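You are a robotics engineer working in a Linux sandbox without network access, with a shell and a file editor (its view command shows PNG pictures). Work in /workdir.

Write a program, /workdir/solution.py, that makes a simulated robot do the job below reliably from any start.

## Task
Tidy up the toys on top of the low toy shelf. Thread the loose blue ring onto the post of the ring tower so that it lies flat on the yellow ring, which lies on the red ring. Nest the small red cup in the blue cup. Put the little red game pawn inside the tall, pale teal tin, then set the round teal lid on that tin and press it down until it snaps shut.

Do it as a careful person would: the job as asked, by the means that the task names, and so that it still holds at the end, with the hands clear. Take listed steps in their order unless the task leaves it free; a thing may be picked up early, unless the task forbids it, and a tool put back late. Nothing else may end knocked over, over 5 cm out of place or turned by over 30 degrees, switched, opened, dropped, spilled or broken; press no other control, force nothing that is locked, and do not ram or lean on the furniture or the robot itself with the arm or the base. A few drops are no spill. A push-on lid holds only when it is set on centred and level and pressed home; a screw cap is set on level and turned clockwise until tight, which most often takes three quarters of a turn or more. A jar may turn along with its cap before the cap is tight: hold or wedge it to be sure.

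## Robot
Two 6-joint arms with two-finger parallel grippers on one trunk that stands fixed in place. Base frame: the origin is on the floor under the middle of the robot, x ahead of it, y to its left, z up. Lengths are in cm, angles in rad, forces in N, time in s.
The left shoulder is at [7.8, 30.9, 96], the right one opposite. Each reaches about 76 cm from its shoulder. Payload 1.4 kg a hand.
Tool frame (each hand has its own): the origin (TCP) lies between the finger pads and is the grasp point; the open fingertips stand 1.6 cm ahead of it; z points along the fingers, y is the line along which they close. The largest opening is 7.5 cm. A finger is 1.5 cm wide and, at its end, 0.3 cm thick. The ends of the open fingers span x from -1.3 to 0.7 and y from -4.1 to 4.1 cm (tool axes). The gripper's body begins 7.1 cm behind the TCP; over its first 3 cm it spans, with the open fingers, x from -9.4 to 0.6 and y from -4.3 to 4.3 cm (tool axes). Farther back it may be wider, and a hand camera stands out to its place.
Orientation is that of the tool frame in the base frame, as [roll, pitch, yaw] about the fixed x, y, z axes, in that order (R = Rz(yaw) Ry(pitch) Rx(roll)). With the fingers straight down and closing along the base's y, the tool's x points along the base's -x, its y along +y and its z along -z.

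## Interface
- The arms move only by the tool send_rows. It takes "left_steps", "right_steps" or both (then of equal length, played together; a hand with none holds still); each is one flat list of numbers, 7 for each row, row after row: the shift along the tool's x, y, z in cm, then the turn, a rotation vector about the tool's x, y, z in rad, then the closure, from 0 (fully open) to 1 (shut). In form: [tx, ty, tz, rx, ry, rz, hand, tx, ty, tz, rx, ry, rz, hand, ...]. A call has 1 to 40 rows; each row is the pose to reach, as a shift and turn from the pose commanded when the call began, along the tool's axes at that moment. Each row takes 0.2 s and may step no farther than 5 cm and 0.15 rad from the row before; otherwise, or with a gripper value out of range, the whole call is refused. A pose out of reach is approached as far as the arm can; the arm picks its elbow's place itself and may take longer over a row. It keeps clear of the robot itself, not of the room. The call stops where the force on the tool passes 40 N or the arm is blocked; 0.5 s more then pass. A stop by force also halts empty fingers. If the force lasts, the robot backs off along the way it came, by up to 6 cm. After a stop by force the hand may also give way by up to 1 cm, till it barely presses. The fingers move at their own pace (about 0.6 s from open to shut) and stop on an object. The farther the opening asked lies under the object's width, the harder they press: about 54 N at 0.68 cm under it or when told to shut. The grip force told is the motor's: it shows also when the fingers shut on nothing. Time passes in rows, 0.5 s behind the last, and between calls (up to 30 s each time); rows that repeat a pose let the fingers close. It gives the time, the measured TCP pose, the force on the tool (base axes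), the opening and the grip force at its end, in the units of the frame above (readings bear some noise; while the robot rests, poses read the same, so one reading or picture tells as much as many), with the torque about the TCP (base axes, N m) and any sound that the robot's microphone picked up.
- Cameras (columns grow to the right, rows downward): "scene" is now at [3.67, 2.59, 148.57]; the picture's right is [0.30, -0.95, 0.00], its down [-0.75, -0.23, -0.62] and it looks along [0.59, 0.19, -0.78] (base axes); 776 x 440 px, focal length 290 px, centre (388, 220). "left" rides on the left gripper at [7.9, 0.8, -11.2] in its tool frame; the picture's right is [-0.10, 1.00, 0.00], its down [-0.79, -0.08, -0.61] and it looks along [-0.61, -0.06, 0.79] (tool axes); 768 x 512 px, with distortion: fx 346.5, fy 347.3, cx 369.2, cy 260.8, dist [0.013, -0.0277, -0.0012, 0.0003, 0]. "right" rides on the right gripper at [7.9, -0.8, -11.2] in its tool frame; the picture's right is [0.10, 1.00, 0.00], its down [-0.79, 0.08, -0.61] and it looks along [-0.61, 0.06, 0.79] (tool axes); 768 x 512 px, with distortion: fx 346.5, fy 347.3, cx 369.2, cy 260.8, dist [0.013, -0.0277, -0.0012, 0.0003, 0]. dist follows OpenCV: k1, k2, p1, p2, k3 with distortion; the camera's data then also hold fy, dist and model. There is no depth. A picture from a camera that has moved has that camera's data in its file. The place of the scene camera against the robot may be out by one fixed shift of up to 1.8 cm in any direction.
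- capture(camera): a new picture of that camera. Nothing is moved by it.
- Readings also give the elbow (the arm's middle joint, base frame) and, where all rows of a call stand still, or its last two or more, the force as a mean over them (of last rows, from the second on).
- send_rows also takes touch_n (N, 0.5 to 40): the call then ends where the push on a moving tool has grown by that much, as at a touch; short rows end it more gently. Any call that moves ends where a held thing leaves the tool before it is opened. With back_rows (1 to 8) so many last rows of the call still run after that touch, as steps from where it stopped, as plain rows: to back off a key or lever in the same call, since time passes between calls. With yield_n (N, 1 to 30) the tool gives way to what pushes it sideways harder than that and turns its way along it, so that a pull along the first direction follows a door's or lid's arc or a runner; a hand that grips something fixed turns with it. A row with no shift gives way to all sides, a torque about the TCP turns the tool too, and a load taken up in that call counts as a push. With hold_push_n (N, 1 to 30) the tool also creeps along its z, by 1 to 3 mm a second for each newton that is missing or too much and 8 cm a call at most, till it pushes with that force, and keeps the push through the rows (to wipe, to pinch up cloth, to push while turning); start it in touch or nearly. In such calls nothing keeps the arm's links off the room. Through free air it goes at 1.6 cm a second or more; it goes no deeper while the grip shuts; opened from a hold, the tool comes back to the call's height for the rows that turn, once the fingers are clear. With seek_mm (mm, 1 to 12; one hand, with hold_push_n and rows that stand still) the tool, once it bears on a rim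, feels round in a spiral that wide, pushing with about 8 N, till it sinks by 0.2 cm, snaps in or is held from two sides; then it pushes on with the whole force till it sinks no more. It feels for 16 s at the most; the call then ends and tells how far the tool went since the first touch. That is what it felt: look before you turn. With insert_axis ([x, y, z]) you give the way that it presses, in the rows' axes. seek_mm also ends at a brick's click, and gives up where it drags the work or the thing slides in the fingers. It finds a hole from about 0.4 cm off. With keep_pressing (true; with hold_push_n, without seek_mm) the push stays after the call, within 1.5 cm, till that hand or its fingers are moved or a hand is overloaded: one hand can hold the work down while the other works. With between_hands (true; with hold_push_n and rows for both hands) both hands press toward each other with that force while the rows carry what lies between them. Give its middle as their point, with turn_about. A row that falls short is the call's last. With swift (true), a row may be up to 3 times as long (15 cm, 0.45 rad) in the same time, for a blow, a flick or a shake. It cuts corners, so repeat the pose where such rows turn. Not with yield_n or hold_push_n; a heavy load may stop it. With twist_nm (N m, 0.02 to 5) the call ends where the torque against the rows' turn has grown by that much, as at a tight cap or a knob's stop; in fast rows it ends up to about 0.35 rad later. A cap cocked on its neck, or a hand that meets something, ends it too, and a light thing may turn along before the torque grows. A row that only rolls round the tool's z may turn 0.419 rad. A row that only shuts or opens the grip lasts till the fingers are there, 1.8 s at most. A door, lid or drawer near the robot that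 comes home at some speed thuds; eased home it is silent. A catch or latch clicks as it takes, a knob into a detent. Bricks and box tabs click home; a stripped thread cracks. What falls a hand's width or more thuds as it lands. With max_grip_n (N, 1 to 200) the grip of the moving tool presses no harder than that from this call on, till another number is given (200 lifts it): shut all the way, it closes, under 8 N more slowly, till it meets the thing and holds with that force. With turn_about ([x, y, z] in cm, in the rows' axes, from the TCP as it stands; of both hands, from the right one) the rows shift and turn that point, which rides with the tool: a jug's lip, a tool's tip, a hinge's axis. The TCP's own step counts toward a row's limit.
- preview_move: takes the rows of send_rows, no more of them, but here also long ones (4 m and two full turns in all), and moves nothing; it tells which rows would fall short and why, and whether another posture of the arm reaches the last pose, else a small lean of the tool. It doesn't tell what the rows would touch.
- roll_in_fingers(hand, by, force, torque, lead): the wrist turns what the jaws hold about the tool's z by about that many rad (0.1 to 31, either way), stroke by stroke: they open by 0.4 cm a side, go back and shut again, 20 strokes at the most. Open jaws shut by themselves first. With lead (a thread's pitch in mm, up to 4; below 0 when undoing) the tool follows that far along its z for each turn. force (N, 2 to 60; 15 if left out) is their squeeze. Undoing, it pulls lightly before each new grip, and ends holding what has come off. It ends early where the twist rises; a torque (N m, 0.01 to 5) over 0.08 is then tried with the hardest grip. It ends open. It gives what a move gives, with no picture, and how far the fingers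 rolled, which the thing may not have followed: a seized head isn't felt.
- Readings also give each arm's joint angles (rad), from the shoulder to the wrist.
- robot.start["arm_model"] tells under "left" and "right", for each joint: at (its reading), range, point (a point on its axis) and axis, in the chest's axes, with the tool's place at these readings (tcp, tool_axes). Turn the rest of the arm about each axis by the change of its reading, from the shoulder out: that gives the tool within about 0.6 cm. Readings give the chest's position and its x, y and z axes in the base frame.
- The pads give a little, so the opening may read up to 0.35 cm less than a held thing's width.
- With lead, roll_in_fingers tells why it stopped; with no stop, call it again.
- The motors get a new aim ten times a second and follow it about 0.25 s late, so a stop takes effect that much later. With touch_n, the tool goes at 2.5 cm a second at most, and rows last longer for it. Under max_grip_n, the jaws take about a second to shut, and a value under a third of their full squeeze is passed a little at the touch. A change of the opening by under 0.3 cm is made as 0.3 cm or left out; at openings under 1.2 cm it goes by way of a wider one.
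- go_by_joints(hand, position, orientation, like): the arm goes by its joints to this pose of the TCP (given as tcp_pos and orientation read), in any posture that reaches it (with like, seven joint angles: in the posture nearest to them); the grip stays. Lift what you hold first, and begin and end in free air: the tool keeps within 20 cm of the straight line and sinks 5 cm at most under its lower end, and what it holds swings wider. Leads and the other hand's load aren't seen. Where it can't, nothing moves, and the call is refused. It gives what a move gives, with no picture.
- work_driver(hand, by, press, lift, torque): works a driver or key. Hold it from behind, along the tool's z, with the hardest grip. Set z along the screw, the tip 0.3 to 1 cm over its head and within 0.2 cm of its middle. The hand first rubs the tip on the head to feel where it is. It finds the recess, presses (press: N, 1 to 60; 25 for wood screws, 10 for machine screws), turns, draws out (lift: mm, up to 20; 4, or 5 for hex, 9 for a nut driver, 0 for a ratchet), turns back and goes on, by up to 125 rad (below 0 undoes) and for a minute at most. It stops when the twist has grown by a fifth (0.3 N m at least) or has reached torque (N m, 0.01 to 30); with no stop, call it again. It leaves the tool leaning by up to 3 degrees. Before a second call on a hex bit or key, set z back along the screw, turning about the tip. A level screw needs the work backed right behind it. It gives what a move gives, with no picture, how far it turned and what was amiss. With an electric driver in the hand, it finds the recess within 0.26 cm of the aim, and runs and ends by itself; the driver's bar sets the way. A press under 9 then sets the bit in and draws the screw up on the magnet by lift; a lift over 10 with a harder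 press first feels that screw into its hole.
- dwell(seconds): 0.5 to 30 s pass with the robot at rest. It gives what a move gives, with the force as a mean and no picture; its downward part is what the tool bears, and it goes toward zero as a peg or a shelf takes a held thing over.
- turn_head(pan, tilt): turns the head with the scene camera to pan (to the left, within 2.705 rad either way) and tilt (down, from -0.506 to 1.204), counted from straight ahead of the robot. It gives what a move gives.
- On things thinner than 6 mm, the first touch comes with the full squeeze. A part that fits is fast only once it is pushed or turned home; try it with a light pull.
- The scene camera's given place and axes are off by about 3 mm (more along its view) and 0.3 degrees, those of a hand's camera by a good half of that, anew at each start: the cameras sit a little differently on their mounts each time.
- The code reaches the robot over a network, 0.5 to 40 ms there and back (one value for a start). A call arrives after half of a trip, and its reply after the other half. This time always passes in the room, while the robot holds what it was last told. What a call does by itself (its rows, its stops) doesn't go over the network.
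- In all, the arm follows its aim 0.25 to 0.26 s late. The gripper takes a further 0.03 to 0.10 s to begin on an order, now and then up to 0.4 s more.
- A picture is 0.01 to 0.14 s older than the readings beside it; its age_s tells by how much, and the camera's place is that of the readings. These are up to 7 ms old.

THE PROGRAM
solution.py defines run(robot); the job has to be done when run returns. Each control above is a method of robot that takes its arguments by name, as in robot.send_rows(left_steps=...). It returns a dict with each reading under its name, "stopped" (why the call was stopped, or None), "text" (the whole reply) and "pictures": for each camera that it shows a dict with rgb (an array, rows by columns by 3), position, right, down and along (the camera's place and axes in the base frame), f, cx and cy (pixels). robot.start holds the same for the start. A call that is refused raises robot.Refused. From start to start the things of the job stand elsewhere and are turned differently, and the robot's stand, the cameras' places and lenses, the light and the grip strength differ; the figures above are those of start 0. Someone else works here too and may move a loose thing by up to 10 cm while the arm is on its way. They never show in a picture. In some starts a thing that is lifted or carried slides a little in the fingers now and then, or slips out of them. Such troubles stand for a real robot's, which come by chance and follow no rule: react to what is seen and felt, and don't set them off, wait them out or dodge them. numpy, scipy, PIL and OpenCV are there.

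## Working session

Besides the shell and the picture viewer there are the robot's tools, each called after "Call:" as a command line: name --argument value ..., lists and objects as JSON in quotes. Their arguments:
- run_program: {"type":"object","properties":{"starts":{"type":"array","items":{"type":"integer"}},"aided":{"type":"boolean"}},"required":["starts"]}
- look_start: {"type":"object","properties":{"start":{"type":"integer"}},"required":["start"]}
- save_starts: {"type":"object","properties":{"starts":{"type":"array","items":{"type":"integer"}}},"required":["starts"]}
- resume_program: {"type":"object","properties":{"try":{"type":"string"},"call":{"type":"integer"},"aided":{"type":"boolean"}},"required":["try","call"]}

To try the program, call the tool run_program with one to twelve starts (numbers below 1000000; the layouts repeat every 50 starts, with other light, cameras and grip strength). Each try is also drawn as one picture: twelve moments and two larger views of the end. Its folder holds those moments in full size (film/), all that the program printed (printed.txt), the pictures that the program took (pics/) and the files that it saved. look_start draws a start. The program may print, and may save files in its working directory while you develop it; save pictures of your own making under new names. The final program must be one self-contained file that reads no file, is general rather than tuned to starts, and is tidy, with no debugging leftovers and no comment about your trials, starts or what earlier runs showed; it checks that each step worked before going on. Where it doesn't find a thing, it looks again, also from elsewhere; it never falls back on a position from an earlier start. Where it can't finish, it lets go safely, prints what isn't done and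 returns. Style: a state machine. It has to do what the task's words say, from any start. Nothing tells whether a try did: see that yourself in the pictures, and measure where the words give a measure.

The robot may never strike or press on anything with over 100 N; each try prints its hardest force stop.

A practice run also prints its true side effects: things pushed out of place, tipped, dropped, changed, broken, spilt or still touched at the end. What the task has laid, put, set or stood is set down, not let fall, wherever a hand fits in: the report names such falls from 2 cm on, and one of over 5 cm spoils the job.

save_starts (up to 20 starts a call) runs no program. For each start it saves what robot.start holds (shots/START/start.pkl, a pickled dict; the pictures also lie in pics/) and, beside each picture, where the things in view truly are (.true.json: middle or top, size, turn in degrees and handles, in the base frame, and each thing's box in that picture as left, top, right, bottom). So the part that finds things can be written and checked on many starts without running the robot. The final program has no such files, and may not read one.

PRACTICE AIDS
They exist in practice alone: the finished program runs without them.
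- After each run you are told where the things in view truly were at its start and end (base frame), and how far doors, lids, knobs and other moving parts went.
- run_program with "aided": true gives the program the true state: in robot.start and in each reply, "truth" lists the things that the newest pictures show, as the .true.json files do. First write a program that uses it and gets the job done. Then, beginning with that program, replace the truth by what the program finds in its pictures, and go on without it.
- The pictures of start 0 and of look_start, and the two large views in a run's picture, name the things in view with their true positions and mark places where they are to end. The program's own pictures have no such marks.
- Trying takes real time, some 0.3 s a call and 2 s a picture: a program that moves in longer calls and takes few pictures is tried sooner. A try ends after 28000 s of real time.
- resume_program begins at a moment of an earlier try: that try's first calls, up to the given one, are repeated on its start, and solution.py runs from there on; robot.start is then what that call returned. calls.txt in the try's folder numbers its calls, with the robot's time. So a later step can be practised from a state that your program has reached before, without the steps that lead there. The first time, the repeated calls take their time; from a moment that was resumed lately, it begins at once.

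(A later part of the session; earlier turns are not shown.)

```bash
cd /workdir && cat src/a_base.py src/b_shapes.py src/b_tasks.py
```

```text
"""Tidies the toy shelf: ring on the tower, cup in cup, pawn in the tin, lid on the tin.

Lengths are in cm, angles in rad, poses are 4 x 4 matrices in the base frame.
"""
from collections import Counter
from contextlib import suppress
from dataclasses import dataclass, field, replace
from enum import Enum, auto
from functools import cache

import cv2
import numpy as np
from scipy.linalg import block_diag
from scipy.spatial.transform import Rotation

UP = np.array([0.0, 0.0, 1.0])
SHELF_TOP = 70.0


# ----------------------------------------------------------------------------- geometry

def turn(vector):
    return cv2.Rodrigues(np.asarray(vector, float))[0]


def turn_vector(matrix):
    return Rotation.from_matrix(matrix).as_rotvec()


def frame(place, axes=None):
    pose = np.eye(4)
    pose[:3, 3] = place
    if axes is not None:
        pose[:3, :3] = axes
    return pose


def inverse(pose):
    axes = pose[:3, :3].T
    return frame(-axes @ pose[:3, 3], axes)


def carry(pose, points):
    return np.asarray(points) @ pose[:3, :3].T + pose[:3, 3]


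def shifted(pose, shift):
    return frame(pose[:3, 3] + shift, pose[:3, :3])


def nudged(pose, change):
    """The pose shifted by change[:3] and turned about its origin by change[3:]."""
    return frame(pose[:3, 3] + change[:3], turn(change[3:]) @ pose[:3, :3])


def change_to(goal, pose):
    """The change that nudges the pose to the goal."""
    return np.r_[goal[:3, 3] - pose[:3, 3], turn_vector(goal[:3, :3] @ pose[:3, :3].T)]


def length(vector):
    return float(np.linalg.norm(vector))


def turn_onto(start, end):
    """The least turn that takes one unit vector onto another."""
    axis = np.cross(start, end)
    return turn(axis * np.arctan2(length(axis), start @ end) / (length(axis) + 1e-12))


def spread(aside, up, lean, about):
    """The covariance of a pose that is in doubt by these amounts."""
    return np.diag(np.array([aside, aside, up, lean, lean, about]) ** 2)


def box_corners(xs, ys, zs):
    return np.array([(x, y, z) for x in xs for y in ys for z in zs], float)


# ----------------------------------------------------------------------------- the toys

@dataclass
class Part:
    """A convex solid of revolution, given by (radius, height) pairs, or a flat opening."""
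    look: str
    profile: list

    def __post_init__(self):
        self.radii, self.heights = np.array(self.profile, float).T
        self.is_opening = len(self.profile) == 1
        angles = np.linspace(0, 2 * np.pi, 48, endpoint=False)
        self.points = np.vstack([np.c_[r * np.cos(angles), r * np.sin(angles), np.full(48, z)]
                                 for r, z in self.profile])


SHAPES = {
    "ring": [Part("blue", [(2.85, 0), (3.18, 0.32), (3.19, 1.42), (2.92, 1.76)]),
             Part("dark", [(1.27, 1.8)])],
    "tower": [Part("yellow", [(3.66, 3.5), (3.9, 3.78), (3.89, 4.83), (3.62, 5.18)]),
              Part("red", [(4.3, 1.68), (4.52, 1.9), (4.54, 3.06), (4.35, 3.38)]),
              Part("plain", [(0.9, 5.2), (0.9, 12.0)]),
              Part(None, [(5.5, 0), (5.5, 1.6)])],
    "red cup": [Part("red", [(2.02, 0), (2.37, 1.08), (2.54, 4.03)])],
    "blue cup": [Part("blue", [(2.35, 0), (2.8, 1.22), (2.94, 4.2)])],
    "pawn": [Part("red", [(1.25, 0), (1.27, 0.42), (0.42, 1.27)]),
             Part("red", [(0.45, 1.3), (0.36, 2.9)]),
             Part("red", [(0.42, 2.9), (0.7, 3.43), (0.28, 4.3)])],
    "tin": [Part("dark", [(4.9, 12.82)]),
            Part("teal", [(5.02, 0), (5.0, 12.8)])],
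    "lid": [Part("teal", [(5.12, 0.05), (5.14, 1.05)]),
            Part("teal", [(1.02, 2.45), (1.25, 2.72), (1.22, 3.25)]),
            Part(None, [(0.6, 1.05), (0.6, 2.45)])],
    "plant": [Part(None, [(10.0, 0), (18.0, 12.0), (18.0, 32.0)])],
}
TOYS = ("tower", "tin", "lid", "blue cup", "ring", "red cup", "pawn")
# The angles from the vertical at which a toy's axis comes to rest when it has fallen over.
FALLEN_TILTS = {"red cup": (1.51, np.pi), "pawn": (1.76,), "ring": (np.pi / 2,)}


@dataclass
class Thing:
    """A toy. Its frame lies in the middle of its foot, with z along its axis.

    A loose one need not rest squarely on the shelf.
    """
    name: str
    pose: np.ndarray
    parts: list = None
    is_loose: bool = False

    def __post_init__(self):
        self.parts = self.parts or SHAPES[self.name]

    @property
    def place(self):
        return self.pose[:3, 3]

    @property
    def axis(self):
        return self.pose[:3, 2]

    @property
    def tilt(self):
        return float(np.arccos(np.clip(self.axis[2], -1, 1)))

    @property
    def has_fallen(self):
        return self.tilt > 0.3

    @property
    def middle(self):
        return self.place + self.axis * self.height / 2

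    @property
    def radius(self):
        return max(part.radii.max() for part in self.parts)

    @property
    def height(self):
        return max(part.heights.max() for part in self.parts)

    @property
    def points(self):
        return carry(self.pose, np.vstack([part.points[::4] for part in self.parts]))

    def tipped(self, tilt, heading, spot):
        """A copy that leans by tilt toward the heading and rests with its middle over the spot."""
        copy = replace(self, pose=frame(0, turn(heading * UP) @ turn([0, tilt, 0])))
        copy.pose[:3, 3] = spot - np.r_[copy.middle[:2], copy.points[:, 2].min()]
        return copy

    def distance(self, points):
        """About how far the points lie outside the thing, taken as solid."""
        local = carry(inverse(self.pose), points)
        out, up = np.hypot(local[..., 0], local[..., 1]), local[..., 2]
        nearest = np.inf
        for part in self.parts:
            if not part.is_opening:
                aside = out - np.interp(up, part.heights, part.radii)
                beyond = np.maximum(part.heights[0] - up, up - part.heights[-1])
                gap = np.where((aside > 0) & (beyond > 0), np.hypot(aside, beyond),
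                               np.maximum(aside, beyond))
                nearest = np.minimum(nearest, gap)
        return nearest



# ----------------------------------------------------------------------------- the jobs

FULL_OPENING = 7.5


@dataclass(frozen=True)
class Job:
    """The thing is gripped at grip_height, where it is so wide, bite cm behind the fingertips.

    Its foot has to pass the target's rim and go down to the seat. A target's wall, given by its
    radius, may keep the fingers from taking it all the way.
    """
    wording: str
    thing: str
    target: str
    width: float
    grip_height: float
    bite: float
    force: float
    rim: float
    seat: float
    tolerance: float
    wall: float = 0.0
    best_tilt: float = 0.4

    @property
    def opening(self):
        return min(self.width + 2.4, FULL_OPENING)

    @property
    def release_opening(self):
        return min(self.width + 1.0, FULL_OPENING) if self.wall else self.opening

    def top_parts(self, lift=0.0):
        """What shows of the thing once it is seated, raised by lift."""
        parts = []
        for part in SHAPES[self.thing]:
            heights = np.unique(np.maximum(part.heights, self.rim - self.seat if self.wall else 0))
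            if len(heights) > 1:
                parts.append(Part(part.look, np.c_[np.interp(heights, part.heights, part.radii), heights + lift]))
        return parts

    @property
    def end_shape(self):
        return SHAPES[self.target] + self.top_parts(self.seat)


RING = Job("thread the blue ring onto the post", "ring", "tower",
           width=6.4, grip_height=1.45, bite=0.9, force=25, rim=12.0, seat=5.2, tolerance=0.12)
CUP = Job("nest the red cup in the blue cup", "red cup", "blue cup",
          width=5.1, grip_height=3.95, bite=0.9, force=15, rim=4.2, seat=0.9, tolerance=0.2, wall=2.85)
PAWN = Job("put the pawn in the tin", "pawn", "tin",
           width=1.4, grip_height=3.45, bite=0.6, force=20, rim=12.8, seat=0.4, tolerance=0.2, wall=4.92)
LID = Job("press the lid onto the tin", "lid", "tin",
          width=2.46, grip_height=3.0, bite=1.3, force=45, rim=12.8, seat=12.8, tolerance=0.13, best_tilt=0.55)
JOBS = (RING, CUP, PAWN, LID)
```

Call:
run_program --starts '[30,80,19]' --aided true

```text
start 30: the program ran to its end; ended at 247 s after 151 calls; force stops 0; side effects: none; picture: runs/040_start30/film.png
truly, at the start (base frame, cm): tower ring middle [36.6, 12.9, 70.9], turned -100.0 degrees; tower ring middle [46.2, 27.0, 74.3], turned -180.0 degrees; stacking cup middle [54.7, 7.8, 72.0], turned -31.0 degrees; stacking cup top [36.1, 1.1, 70.5], turned 24.0 degrees; game pawn middle [39.8, -14.6, 72.1], turned -155.0 degrees; tea caddy middle [53.3, -4.0, 76.4], turned 113.0 degrees; stacking cup middle [36.1, 1.1, 72.1], turned 24.0 degrees; tower ring middle [46.2, 27.0, 72.5], turned -180.0 degrees; ring tower middle [46.2, 27.0, 76.0], turned -180.0 degrees; tea caddy lid middle [49.2, -17.0, 71.7], turned -180.0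 degrees
truly, at the end (base frame, cm): tower ring middle [36.6, 12.9, 70.9], turned -100.0 degrees; tower ring middle [46.2, 27.0, 74.3], turned -180.0 degrees; stacking cup middle [35.7, 1.0, 73.3], turned -80.0 degrees; stacking cup top [35.7, 1.0, 70.5], turned 33.0 degrees; game pawn middle [39.8, -14.6, 72.1], turned -155.0 degrees; tea caddy middle [53.3, -4.0, 76.4], turned 113.0 degrees; leafy plant middle [45.3, 59.8, 85.2], turned 180.0 degrees; tower ring middle [46.2, 27.0, 72.5], turned -180.0 degrees; ring tower middle [46.2, 27.0, 76.0], turned -180.0 degrees
LOWER: the fingers do not hold the red cup (opening 6.29 cm)
LOWER: the fingers do not hold the red cup (opening 6.32 cm)
LOWER: the fingers do not hold the red cup (opening 6.29 cm)
NOT done: thread the blue ring onto the post
Done: nest the red cup in the blue cup
NOT done: put the pawn in the tin
NOT done: press the lid onto the tin

start 80: the program ran to its end; ended at 128 s after 71 calls; force stops 0; side effects: none; picture: runs/040_start80/film.png
truly, at the start (base frame, cm): tower ring middle [36.6, 12.9, 70.9], turned -100.0 degrees; tower ring middle [46.2, 27.0, 74.3], turned 180.0 degrees; stacking cup middle [54.7, 7.8, 72.0], turned -31.0 degrees; stacking cup top [36.1, 1.1, 70.5], turned 24.0 degrees; game pawn middle [39.8, -14.6, 72.1], turned -155.0 degrees; tea caddy middle [53.3, -4.0, 76.4], turned 113.0 degrees; stacking cup middle [36.1, 1.1, 72.1], turned 24.0 degrees; tower ring middle [46.2, 27.0, 72.5], turned 180.0 degrees; ring tower middle [46.2, 27.0, 76.0], turned 180.0 degrees; tea caddy lid middle [49.2, -17.0, 71.7], turned 180.0 degrees; crayon picture of flowers middle [64.1, 13.0, 128.0], turned -90.0 degrees
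truly, at the end (base frame, cm): tower ring middle [36.6, 12.9, 70.9], turned -100.0 degrees; tower ring middle [46.2, 27.0, 74.3], turned 180.0 degrees; stacking cup middle [36.1, 0.9, 73.2], turned -66.0 degrees; stacking cup top [36.2, 1.0, 70.5], turned 24.0 degrees; game pawn middle [39.8, -14.6, 72.1], turned -155.0 degrees; tea caddy middle [53.3, -4.0, 76.4], turned 113.0 degrees; leafy plant middle [45.3, 59.8, 85.2], turned 180.0 degrees; tower ring middle [46.2, 27.0, 72.5], turned 180.0 degrees; ring tower middle [46.2, 27.0, 76.0], turned 180.0 degrees
LOWER: the fingers do not hold the red cup (opening 6.34 cm)
NOT done: thread the blue ring onto the post
Done: nest the red cup in the blue cup
NOT done: put the pawn in the tin
NOT done: press the lid onto the tin

start 19: the program ran to its end; ended at 141 s after 88 calls; force stops 0; side effects: none; picture: runs/040_start19/film.png
truly, at the start (base frame, cm): tower ring middle [49.6, 18.1, 70.9], turned -81.0 degrees; tower ring middle [62.4, 27.0, 74.3], turned 180.0 degrees; stacking cup middle [66.3, 6.9, 72.0], turned 16.0 degrees; stacking cup top [51.6, 8.5, 70.5], turned 8.0 degrees; game pawn middle [44.8, -13.3, 72.1], turned 29.0 degrees; tea caddy middle [68.4, -3.0, 76.4], turned 180.0 degrees; leafy plant middle [55.3, 59.8, 85.2], turned 180.0 degrees; stacking cup middle [51.6, 8.5, 72.1], turned 8.0 degrees
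truly, at the end (base frame, cm): tower ring middle [49.6, 18.1, 70.9], turned -81.0 degrees; tower ring middle [62.4, 27.0, 74.3], turned 180.0 degrees; stacking cup middle [51.6, 8.6, 72.9], turned 111.0 degrees; stacking cup top [51.6, 8.6, 70.5], turned 10.0 degrees; game pawn middle [44.8, -13.3, 72.1], turned 29.0 degrees; tea caddy middle [68.4, -3.0, 76.4], turned 180.0 degrees
LOWER: the fingers do not hold the red cup (opening 6.32 cm)
LOWER: the fingers do not hold the red cup (opening 6.35 cm)
NOT done: thread the blue ring onto the post
Done: nest the red cup in the blue cup
NOT done: put the pawn in the tin
NOT done: press the lid onto the tin
```

```bash
cd /workdir && cat src/c_vision.py src/d_shelf.py
```

```text
# ----------------------------------------------------------------------------- pictures

LEAST_CONTRAST = {"red": 0.2, "blue": 0.25, "yellow": 0.2, "teal": 0.045, "dark": 0.45, "plain": 0.16}


def likeness(look, colours):
    """How much the colours have of a look, largely regardless of the light's strength."""
    red, green, blue = colours[..., 0], colours[..., 1], colours[..., 2]
    if look == "red":
        return (red - green) / (red + green + 12)
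    if look == "blue":
        return (blue - red) / (blue + red + 12)
    if look == "teal":
        return np.minimum((green - red) / (green + red + 20), 0.12)
    if look == "yellow":
        return (green - blue) / (green + blue + 40) - 2 * np.maximum(likeness("red", colours) - 0.17, 0)
    return -np.log(red + green + blue + 30)


class View:
    """A picture with its camera. blind marks the pixels that the robot itself covers."""

    def __init__(self, picture):
        axes = np.column_stack([picture["right"], picture["down"], picture["along"]])
        self.pose = frame(picture["position"], Rotation.from_matrix(axes).as_matrix())
        self.focal = np.array([picture["f"], picture.get("fy", picture["f"])])
        self.centre = np.array([picture["cx"], picture["cy"]])
        self.distortion = np.array(picture.get("dist", np.zeros(5)), float)
        self.image = np.asarray(picture["rgb"], np.float32)[..., :3]
        self.blind = np.zeros(self.image.shape[:2], np.uint8)

    def project(self, points):
        local = carry(inverse(self.pose), points)
        x, y = (local[..., :2] / np.maximum(local[..., 2:], 0.5)).T
        k1, k2, p1, p2, k3 = self.distortion
        square = np.minimum(x * x + y * y, 2.2)
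        gain = 1 + square * (k1 + square * (k2 + square * k3))
        bent = np.array([x * gain + 2 * p1 * x * y + p2 * (square + 2 * x * x),
                         y * gain + 2 * p2 * x * y + p1 * (square + 2 * y * y)])
        return bent.T * self.focal + self.centre

    def depth(self, points):
        return (points - self.pose[:3, 3]) @ self.pose[:3, 2]

    def on_level(self, pixels, height):
        """Where the rays through the pixels meet the level plane of that height."""
        flat = (np.asarray(pixels, float).reshape(-1, 1, 2) - self.centre) / self.focal
        flat = cv2.undistortPoints(flat, np.eye(3), self.distortion).reshape(-1, 2)
        rays = np.c_[flat, np.ones(len(flat))] @ self.pose[:3, :3].T
        return self.pose[:3, 3] + rays * (height - self.pose[2, 3]) / rays[:, 2:]

    def colours(self, pixels):
        pixels = pixels.astype(np.float32)
        return cv2.remap(self.image, pixels[..., 0], pixels[..., 1], cv2.INTER_LINEAR,
                         borderMode=cv2.BORDER_REPLICATE)

    def shows(self, pixels):
        rows, columns = self.blind.shape
        x, y = np.round(pixels).astype(int).T
        inside = (x > 3) & (x < columns - 4) & (y > 3) & (y < rows - 4)
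        return (inside & (self.blind[np.clip(y, 0, rows - 1), np.clip(x, 0, columns - 1)] == 0)).T

    def shows_red(self, pixels):
        x, y = np.round(pixels).astype(int).T
        return likeness("red", self.image[y, x]) > 0.35

    def paint(self, mask, points, margin=0, value=1):
        """Fills the convex hull of the points in the mask."""
        points = points[self.depth(points) > 1]
        if len(points) > 2:
            hull = cv2.convexHull(np.round(self.project(points) * 8).astype(np.int32))
            cv2.fillConvexPoly(mask, hull, value, shift=3)
            if margin:
                cv2.polylines(mask, [hull], True, value, 2 * margin, shift=3)


def hidden(eye, points, things):
    """Which of the points have one of the things between them and the eye."""
    covered = np.zeros(len(points), bool)
    reach = np.linalg.norm(points - eye, axis=1)
    rays = (points - eye) / reach[:, None]
    for thing in things:
        middle = thing.middle - eye
        along = rays @ middle
        chord = thing.radius ** 2 + thing.height ** 2 / 4 - (middle @ middle - along ** 2)
        half = np.sqrt(np.maximum(chord, 0))
        first, last = along - half, np.minimum(along + half, reach - 0.1)
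        near = np.flatnonzero((chord > 0) & (last > first))
        if len(near):
            steps = np.linspace(first[near], last[near], 24).T
            covered[near] |= (thing.distance(eye + rays[near, None] * steps[..., None]) < -0.05).any(axis=1)
    return covered


def outline(view, thing, part):
    """Points along the part's outline in the picture, and the outward normals there."""
    points = carry(thing.pose, part.points)
    eye = carry(inverse(thing.pose), view.pose[:3, 3])
    if view.depth(points).min() < 1 or (part.is_opening and eye[2] < part.heights[0] + 2):
        return np.zeros((0, 3)), np.zeros((0, 2))
    pixels = view.project(points)
    order = cv2.convexHull(pixels.astype(np.float32), returnPoints=False).ravel()
    order = np.r_[order, order[0]]
    sides = np.diff(pixels[order], axis=0)
    spans = np.linalg.norm(sides, axis=1) + 1e-9
    walked = np.r_[0, np.cumsum(spans)]
    stops = np.linspace(0, walked[-1], int(np.clip(walked[-1] / 4, 16, 100)), endpoint=False) + 0.01
    side = np.searchsorted(walked, stops) - 1
    share = ((stops - walked[side]) / spans[side])[:, None]
    normals = np.c_[sides[side, 1], -sides[side, 0]] / spans[side, None]
    return points[order[side]] * (1 - share) + points[order[side + 1]] * share, normals


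def find_edges(view, look, pixels, normals, reach):
    """How far along each normal the edge of that look lies (px), nan where there is none."""
    offsets = np.arange(-reach - 4, reach + 5)
    lines = pixels[:, None] + normals[:, None] * offsets[:, None]
    across = normals[:, None, ::-1] * [1, -1]
    colours = sum(view.colours(lines + across * k) for k in (-1, 0, 1)) / 3
    inner = (colours[:, 1:-7] + colours[:, 2:-6]) / 2
    outer = (colours[:, 6:-2] + colours[:, 7:-1]) / 2
    if look == "plain":
        contrast = np.linalg.norm(np.log((inner + 15) / (outer + 15)), axis=2)
    else:
        contrast = likeness(look, inner) - likeness(look, outer)
    sharpness = np.linalg.norm(colours[:, 5:-3] - colours[:, 3:-5], axis=2)
    sharpness /= np.linalg.norm(inner - outer, axis=2) + 5
    merit = contrast * np.minimum(sharpness, 1) * (1 - 0.4 * (offsets[4:-4] / reach) ** 2)
    best = np.argmax(np.where(view.shows(lines[:, 4:-4]), merit, -1), axis=1)
    each = np.arange(len(pixels))
    step = inner[each, best] - outer[each, best]
    window = colours[each[:, None], best[:, None] + np.arange(2, 7)] - outer[each, best][:, None]
    filled = np.einsum("nkc,nc->nk", window, step) / ((step ** 2).sum(axis=1)[:, None] + 1e-6)
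    found = offsets[best + 4] + np.clip(filled, 0, 1).sum(axis=1) - 2.5
    least = LEAST_CONTRAST[look] * (1 if reach > 4 else 0.6)
    good = (contrast[each, best] > least) & (best > 0) & (best < 2 * reach)
    return np.where(good, found, np.nan)


def backdrop(view, part, things):
    """A mask of where other parts of the same colour show, against which the part has no edge."""
    mask = np.zeros_like(view.blind)
    for thing in sorted(things, key=lambda thing: -view.depth(thing.place)):
        alike = [other for other in thing.parts if other is not part and other.look == part.look]
        for other in alike:
            view.paint(mask, carry(thing.pose, other.points))
        for other in thing.parts:
            if alike and other.is_opening:
                view.paint(mask, carry(thing.pose, other.points), value=0)
    return mask


def measure(view, thing, things, reach):
    """The thing's visible outline points, their normals, and the offsets to the edges found.

    Where a blue part shows red, a red toy is in front of it, even if that one isn't known yet.
    """
    found = [(np.zeros((0, 3)), np.zeros((0, 2)), np.zeros(0))]
    for part in thing.parts:
        if part.look is None or (part.look == "plain" and reach > 5):
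            continue
        points, normals = outline(view, thing, part)
        pixels = view.project(points)
        keep = view.shows(pixels)
        keep[keep] = ~hidden(view.pose[:3, 3], points[keep], things)
        if not part.is_opening and keep.any():
            x, y = np.round(pixels[keep] + 2 * normals[keep]).astype(int).T
            keep[keep] = backdrop(view, part, things)[y, x] == 0
        if part.look == "blue":
            keep[keep] = ~view.shows_red(pixels[keep] - normals[keep])
        if keep.any():
            found.append((points[keep], normals[keep],
                          find_edges(view, part.look, pixels[keep], normals[keep], reach)))
    return [np.concatenate(column) for column in zip(*found)]


@dataclass
class Match:
    """How many outline points of a thing should show, and how many lie on an edge."""
    expected: int = 0
    confirmed: float = 0.0

    @property
    def share(self):
        return self.confirmed / max(self.expected, 1)

    @property
    def weight(self):
        return 2 * self.confirmed - self.expected

    @property
    def is_fair(self):
        return self.confirmed > 10 and self.share > 0.35


@dataclass
class Fit:
    """The matches by name, the change of the camera's pose, and the doubt left about that."""
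    matches: dict
    change: np.ndarray
    doubt: np.ndarray

    @property
    def confirmed(self):
        return sum(match.confirmed for match in self.matches.values())


def pixel_slopes(view, points, normals):
    """How fast each point's pixel moves along its normal as the point moves in space."""
    local = carry(inverse(view.pose), points)
    along = normals * view.focal / local[:, 2:]
    return np.c_[along, -(along * local[:, :2]).sum(axis=1) / local[:, 2]] @ view.pose[:3, :3].T


def robust_step(rows, misses, prior, total, reach):
    """One least-squares step that passes over stray edges, and the information behind it."""
    step = np.zeros(len(prior))
    for scale in np.geomspace(reach, max(reach / 6, 0.7), 5):
        weights = 1 / (1 + ((misses - rows @ step) / scale) ** 2) ** 2 / max(scale, 1.2) ** 2
        information = (rows.T * weights) @ rows + prior
        step = np.linalg.solve(information, rows.T @ (weights * misses) - prior @ total)
    return step, information


def fit_view(view, things, doubts, reaches, camera_doubt=None, pivot=(0, 0, 0), held=None):
    """Moves the camera and the things till their outlines lie on the picture's edges.

    doubts gives for each thing to be fitted the covariance of its pose, and camera_doubt that
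    of the camera, which turns about the pivot. The held thing rides with the camera.
    """
    fitted = [thing for thing in things if thing.name in doubts]
    camera_doubt = 1e-10 * np.eye(6) if camera_doubt is None else camera_doubt
    prior = np.linalg.inv(block_diag(camera_doubt, *[doubts[thing.name] for thing in fitted]))
    total, pivot, matches = np.zeros(len(prior)), frame(pivot), {}
    for reach in reaches:
        rows, misses, owners, slack = [np.zeros((0, len(prior)))], [np.zeros(0)], [], []
        for k, thing in enumerate(fitted):
            points, normals, offsets = measure(view, thing, things, reach)
            matches[thing.name] = Match(len(points))
            seen = np.isfinite(offsets)
            points, slopes = points[seen], pixel_slopes(view, points[seen], normals[seen])
            row = np.zeros((len(points), len(prior)))
            row[:, 6 * k + 6:6 * k + 12] = np.c_[slopes, np.cross(points - thing.place, slopes)]
            if thing is not held:
                row[:, :6] = -np.c_[slopes, np.cross(points - pivot[:3, 3], slopes)]
            rows.append(row)
            misses.append(offsets[seen])
            owners += [thing.name] * len(points)
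            slack.extend(np.hypot(0.8, 0.07 * np.linalg.norm(slopes, axis=1)))
        rows, misses = np.vstack(rows), np.concatenate(misses)
        step, information = robust_step(rows, misses, prior, total, reach)
        for name, miss in zip(owners, (misses - rows @ step) / slack):
            matches[name].confirmed += np.exp(-miss ** 2 / 2)
        total += step
        for k, thing in enumerate(fitted):
            thing.pose = nudged(thing.pose, step[6 * k + 6:6 * k + 12])
        motion = nudged(pivot, step[:6]) @ inverse(pivot)
        view.pose, pivot = motion @ view.pose, frame(carry(motion, pivot[:3, 3]))
        if held is not None:
            held.pose = motion @ held.pose
    return Fit(matches, total[:6], np.linalg.inv(information)[:6, :6])


# ----------------------------------------------------------------------------- the shelf

SHELF_DEPTH = 31.0
WOOD = np.array([1.19, 1.0, 0.6])
ON_SHELF = spread(1.5, 0.01, 0.001, 0.4)
STANDING = spread(0.4, 0.02, 0.002, 0.1)
LOOSE = spread(0.5, 0.8, 0.1, 0.1)
NESTED_ROOM = Part("red", [(2.9, 3.6), (2.9, 5.5)])


def level_grid(xs, ys):
    return np.stack(np.broadcast_arrays(xs[:, None], ys[None], SHELF_TOP), axis=-1)


class Shelf:
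    """The shelf's top, which reaches from front to the wall at back, and the things on it."""

    def __init__(self, view):
        xs = np.arange(45, 95, 0.5)
        colours = view.colours(view.project(level_grid(xs, np.arange(-25.0, 30.0))))
        greyness = np.median(likeness("blue", colours), axis=1)
        self.back = xs[1:-1][np.argmax(greyness[2:] - greyness[:-2])]
        self.front = self.back - SHELF_DEPTH
        self.things = {}
        self.shapes = dict(SHAPES)
        self.gains = {}

    def balance(self, view, camera):
        """Takes the camera's colour cast out of the view, as judged by the shelf's wood."""
        if camera not in self.gains:
            grid = level_grid(np.arange(self.front + 5, self.back - 5), np.arange(-25.0, 30.0))
            pixels = view.project(grid.reshape(-1, 3))
            wood = np.median(view.colours(pixels[None])[0][view.shows(pixels)], axis=0)
            self.gains[camera] = np.clip(WOOD * wood[1] / wood, 0.7, 1.4).astype(np.float32)
        view.image = view.image * self.gains[camera]

    def find_plant(self, view):
        """Marks the room that the pot plant's leaves take."""
        red, green, blue = np.moveaxis(view.image, 2, 0)
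        leaves = ((green > 1.08 * red) & (green > 1.5 * blue) & (green > 25)).astype(np.uint8)
        count, labels, stats, _ = cv2.connectedComponentsWithStats(cv2.dilate(leaves, np.ones((9, 9))))
        for label in sorted(range(1, count), key=lambda label: -stats[label, cv2.CC_STAT_AREA]):
            points = view.on_level(np.argwhere((labels == label) & (leaves > 0))[:, ::-1], SHELF_TOP + 22)
            x, y = np.median(points[:, 0]), np.percentile(points[:, 1], 1) + 16
            if len(points) > 400 and self.front < x < self.back:
                self.things["plant"] = Thing("plant", frame([x, y, SHELF_TOP]))
                return

    def distance(self, points):
        """How far the points lie above the shelf or in front of it, at the least."""
        return np.maximum(points[..., 2] - SHELF_TOP, self.front - 1 - points[..., 0])

    def copies(self):
        return [replace(thing) for thing in self.things.values() if thing.name in TOYS]

    def seated(self, job):
        """The job's thing where it is meant to end."""
        return Thing(job.thing, frame(self.things[job.target].place + UP * job.seat), is_loose=True)

    def is_at_target(self, job):
        """Whether the job's thing lies on or in its target, however well."""
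        thing, target = self.things.get(job.thing), self.things.get(job.target)
        if thing is None or target is None:
            return False
        return length((thing.middle - target.place)[:2]) < 0.7 * target.radius

    def sticks_out(self, view, job):
        """Whether the job is the cup's, and red shows beyond the room that the nested cup takes."""
        if job is not CUP:
            return False
        pixels = view.project(outline(view, self.things[job.target], NESTED_ROOM)[0])
        pixels = pixels[view.shows(pixels)]
        others = [thing for thing in self.things.values() if thing.name != job.thing]
        x, y = np.round(pixels).astype(int).T
        stray = view.shows_red(pixels) & (backdrop(view, NESTED_ROOM, others)[y, x] == 0)
        return stray.sum() > 0.06 * len(stray)

    def join(self, job):
        """Makes a toy that has been put away a part of the one that bears it."""
        del self.things[job.thing]
        self.things[job.target].parts = self.shapes[job.target] = job.end_shape

    def likely_places(self, view, thing, count):
        """The places where a patch of the thing's colour and size stands out most."""
        part = thing.parts[0]
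        grid = level_grid(np.arange(self.front - 1, self.back, 0.7), np.arange(-50, 45, 0.7))
        places = grid.reshape(-1, 3)
        for other in self.things.values():
            if other.name != "plant":
                places = places[other.distance(places + 0.3 * UP) > 0.6 * part.radii.min()]
        low, high = (0, thing.height) if thing.name == "pawn" else part.heights[[0, -1]]
        middles = places + UP * (low + high) / 2
        rays = middles - view.pose[:3, 3]
        rays /= np.linalg.norm(rays, axis=1)[:, None]
        steep, flat = -rays[:, 2:], np.linalg.norm(rays[:, :2], axis=1)[:, None] + 1e-6
        right = np.cross(rays, UP) / flat
        up = np.cross(right, rays) * (part.radii.max() * steep + (high - low) / 2 * flat)
        angles = np.linspace(0, 2 * np.pi, 10, endpoint=False)[:, None]
        rim = right[:, None] * part.radii.max() * np.cos(angles) + up[:, None] * np.sin(angles)
        inner, outer = (view.project(middles[:, None] + size * rim) for size in (0.55, 1.4))
        contrast = likeness(part.look, view.colours(inner)) - likeness(part.look, view.colours(outer))
        merit = (contrast * view.shows(inner)).mean(axis=1)
        found = []
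        while len(found) < count and merit.max() > 0.3 * LEAST_CONTRAST[part.look]:
            found.append(places[np.argmax(merit)])
            merit[np.linalg.norm(places - found[-1], axis=1) < part.radii.max() + 1] = 0
        return found

    def upsets(self, name, standing):
        """The ways in which a toy that seems to stand at those places may lean or lie instead."""
        for thing in standing:
            yield replace(thing, is_loose=True)
            for tilt in FALLEN_TILTS.get(name, ()):
                for heading in np.linspace(0, 2 * np.pi, 8 if tilt < np.pi else 1, endpoint=False):
                    yield thing.tipped(tilt, heading, thing.place)
        if name == RING.thing:
            yield from self.propped(Thing(name, np.eye(4), is_loose=True))

    def propped(self, thing):
        """The ways in which a flat thing may lean against one of the others."""
        for other in self.copies():
            for heading in np.linspace(0, 2 * np.pi, 16, endpoint=False):
                away = turn(heading * UP)[:, 0]
                leaning = thing.tipped(1.0, heading, other.place + away * (other.radius + thing.radius))
                leaning.pose[:3, 3] -= away * other.distance(leaning.points).min()
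                yield leaning

    def perched(self, job):
        """The ways in which the job's thing may be stuck askew in its target's mouth."""
        for tilt in (0.5, 1.0, 1.5):
            for heading in np.linspace(0, 2 * np.pi, 8, endpoint=False):
                thing = self.seated(job).tipped(tilt, heading, self.things[job.target].place)
                thing.pose[2, 3] += SHELF_TOP + job.rim + 0.3 + 0.8 * tilt - thing.middle[2]
                yield thing

    def tried(self, view, guesses, trust=1.0):
        """Those of the guessed things that can be fitted to the view, with weight and match."""
        for guess in guesses:
            thing = replace(guess)
            scale = view.focal[0] / max(view.depth(thing.place), 10)
            reaches = [max(3, round(scale * reach)) for reach in (1.6, 1.0, 0.6, 0.3, 0, 0)]
            doubts = {thing.name: LOOSE if thing.is_loose else ON_SHELF}
            match = fit_view(view, [thing, *self.things.values()], doubts, reaches).matches[thing.name]
            sunk = guess.points[:, 2].min() - thing.points[:, 2].min()
            if match.share > 0.5 and match.confirmed > 9 and sunk < 0.7 and self.has_room_for(thing):
                yield trust * match.weight, match, thing

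    def candidates(self, view, name, known, sure, with_upsets):
        """Things of that name that fit the view. Upset ones count only where no other is sure."""
        standing = [Thing(name, frame(place), self.shapes[name])
                    for place in self.likely_places(view, Thing(name, np.eye(4), self.shapes[name]), 4)]
        guesses = standing + [thing for thing in known if thing.name == name]
        for job in JOBS:
            if job.thing == name and job.target in self.things:
                seated = replace(self.seated(job), parts=job.top_parts())
                guesses += self.perched(job) if self.sticks_out(view, job) else [seated]
            if job.target == name and job.thing not in self.things and (top := job.top_parts(job.seat)):
                places = self.likely_places(view, Thing(name, np.eye(4), top), 2) + [guess.place for guess in guesses]
                guesses += [Thing(name, frame(place), job.end_shape) for place in places]
        found = sorted(self.tried(view, guesses), key=lambda candidate: -candidate[0])
        if found and found[0][1].share > sure:
            return [candidate for candidate in found if candidate[1].share > sure]
        return found + list(self.tried(view, self.upsets(name, standing), trust=0.8)) if with_upsets else []

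    def has_room_for(self, thing):
        """Whether the thing stays out of the others, but for the one that is meant to take it."""
        targets = [job.target for job in JOBS if job.thing == thing.name and thing.is_loose]
        return all(other.distance(thing.middle) > 0.5 * thing.radius
                   for other in self.things.values() if other.name not in targets)

    def search(self, view, names, sure):
        """Finds those things in the view, the surest first. What the view can't show stays as it was."""
        known = [self.things.pop(name) for name in names if name in self.things]
        for with_upsets in (False, True):
            found = [candidate for name in names if name not in self.things
                     for candidate in self.candidates(view, name, known, sure, with_upsets)]
            for _, _, thing in sorted(found, key=lambda candidate: -candidate[0]):
                if thing.name not in self.things and self.has_room_for(thing):
                    self.things[thing.name] = replace(thing, parts=self.shapes[thing.name])
        for thing in known:
            if len(measure(view, thing, [thing, *self.things.values()], 3)[0]) < 12:
                self.things.setdefault(thing.name, thing)
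```

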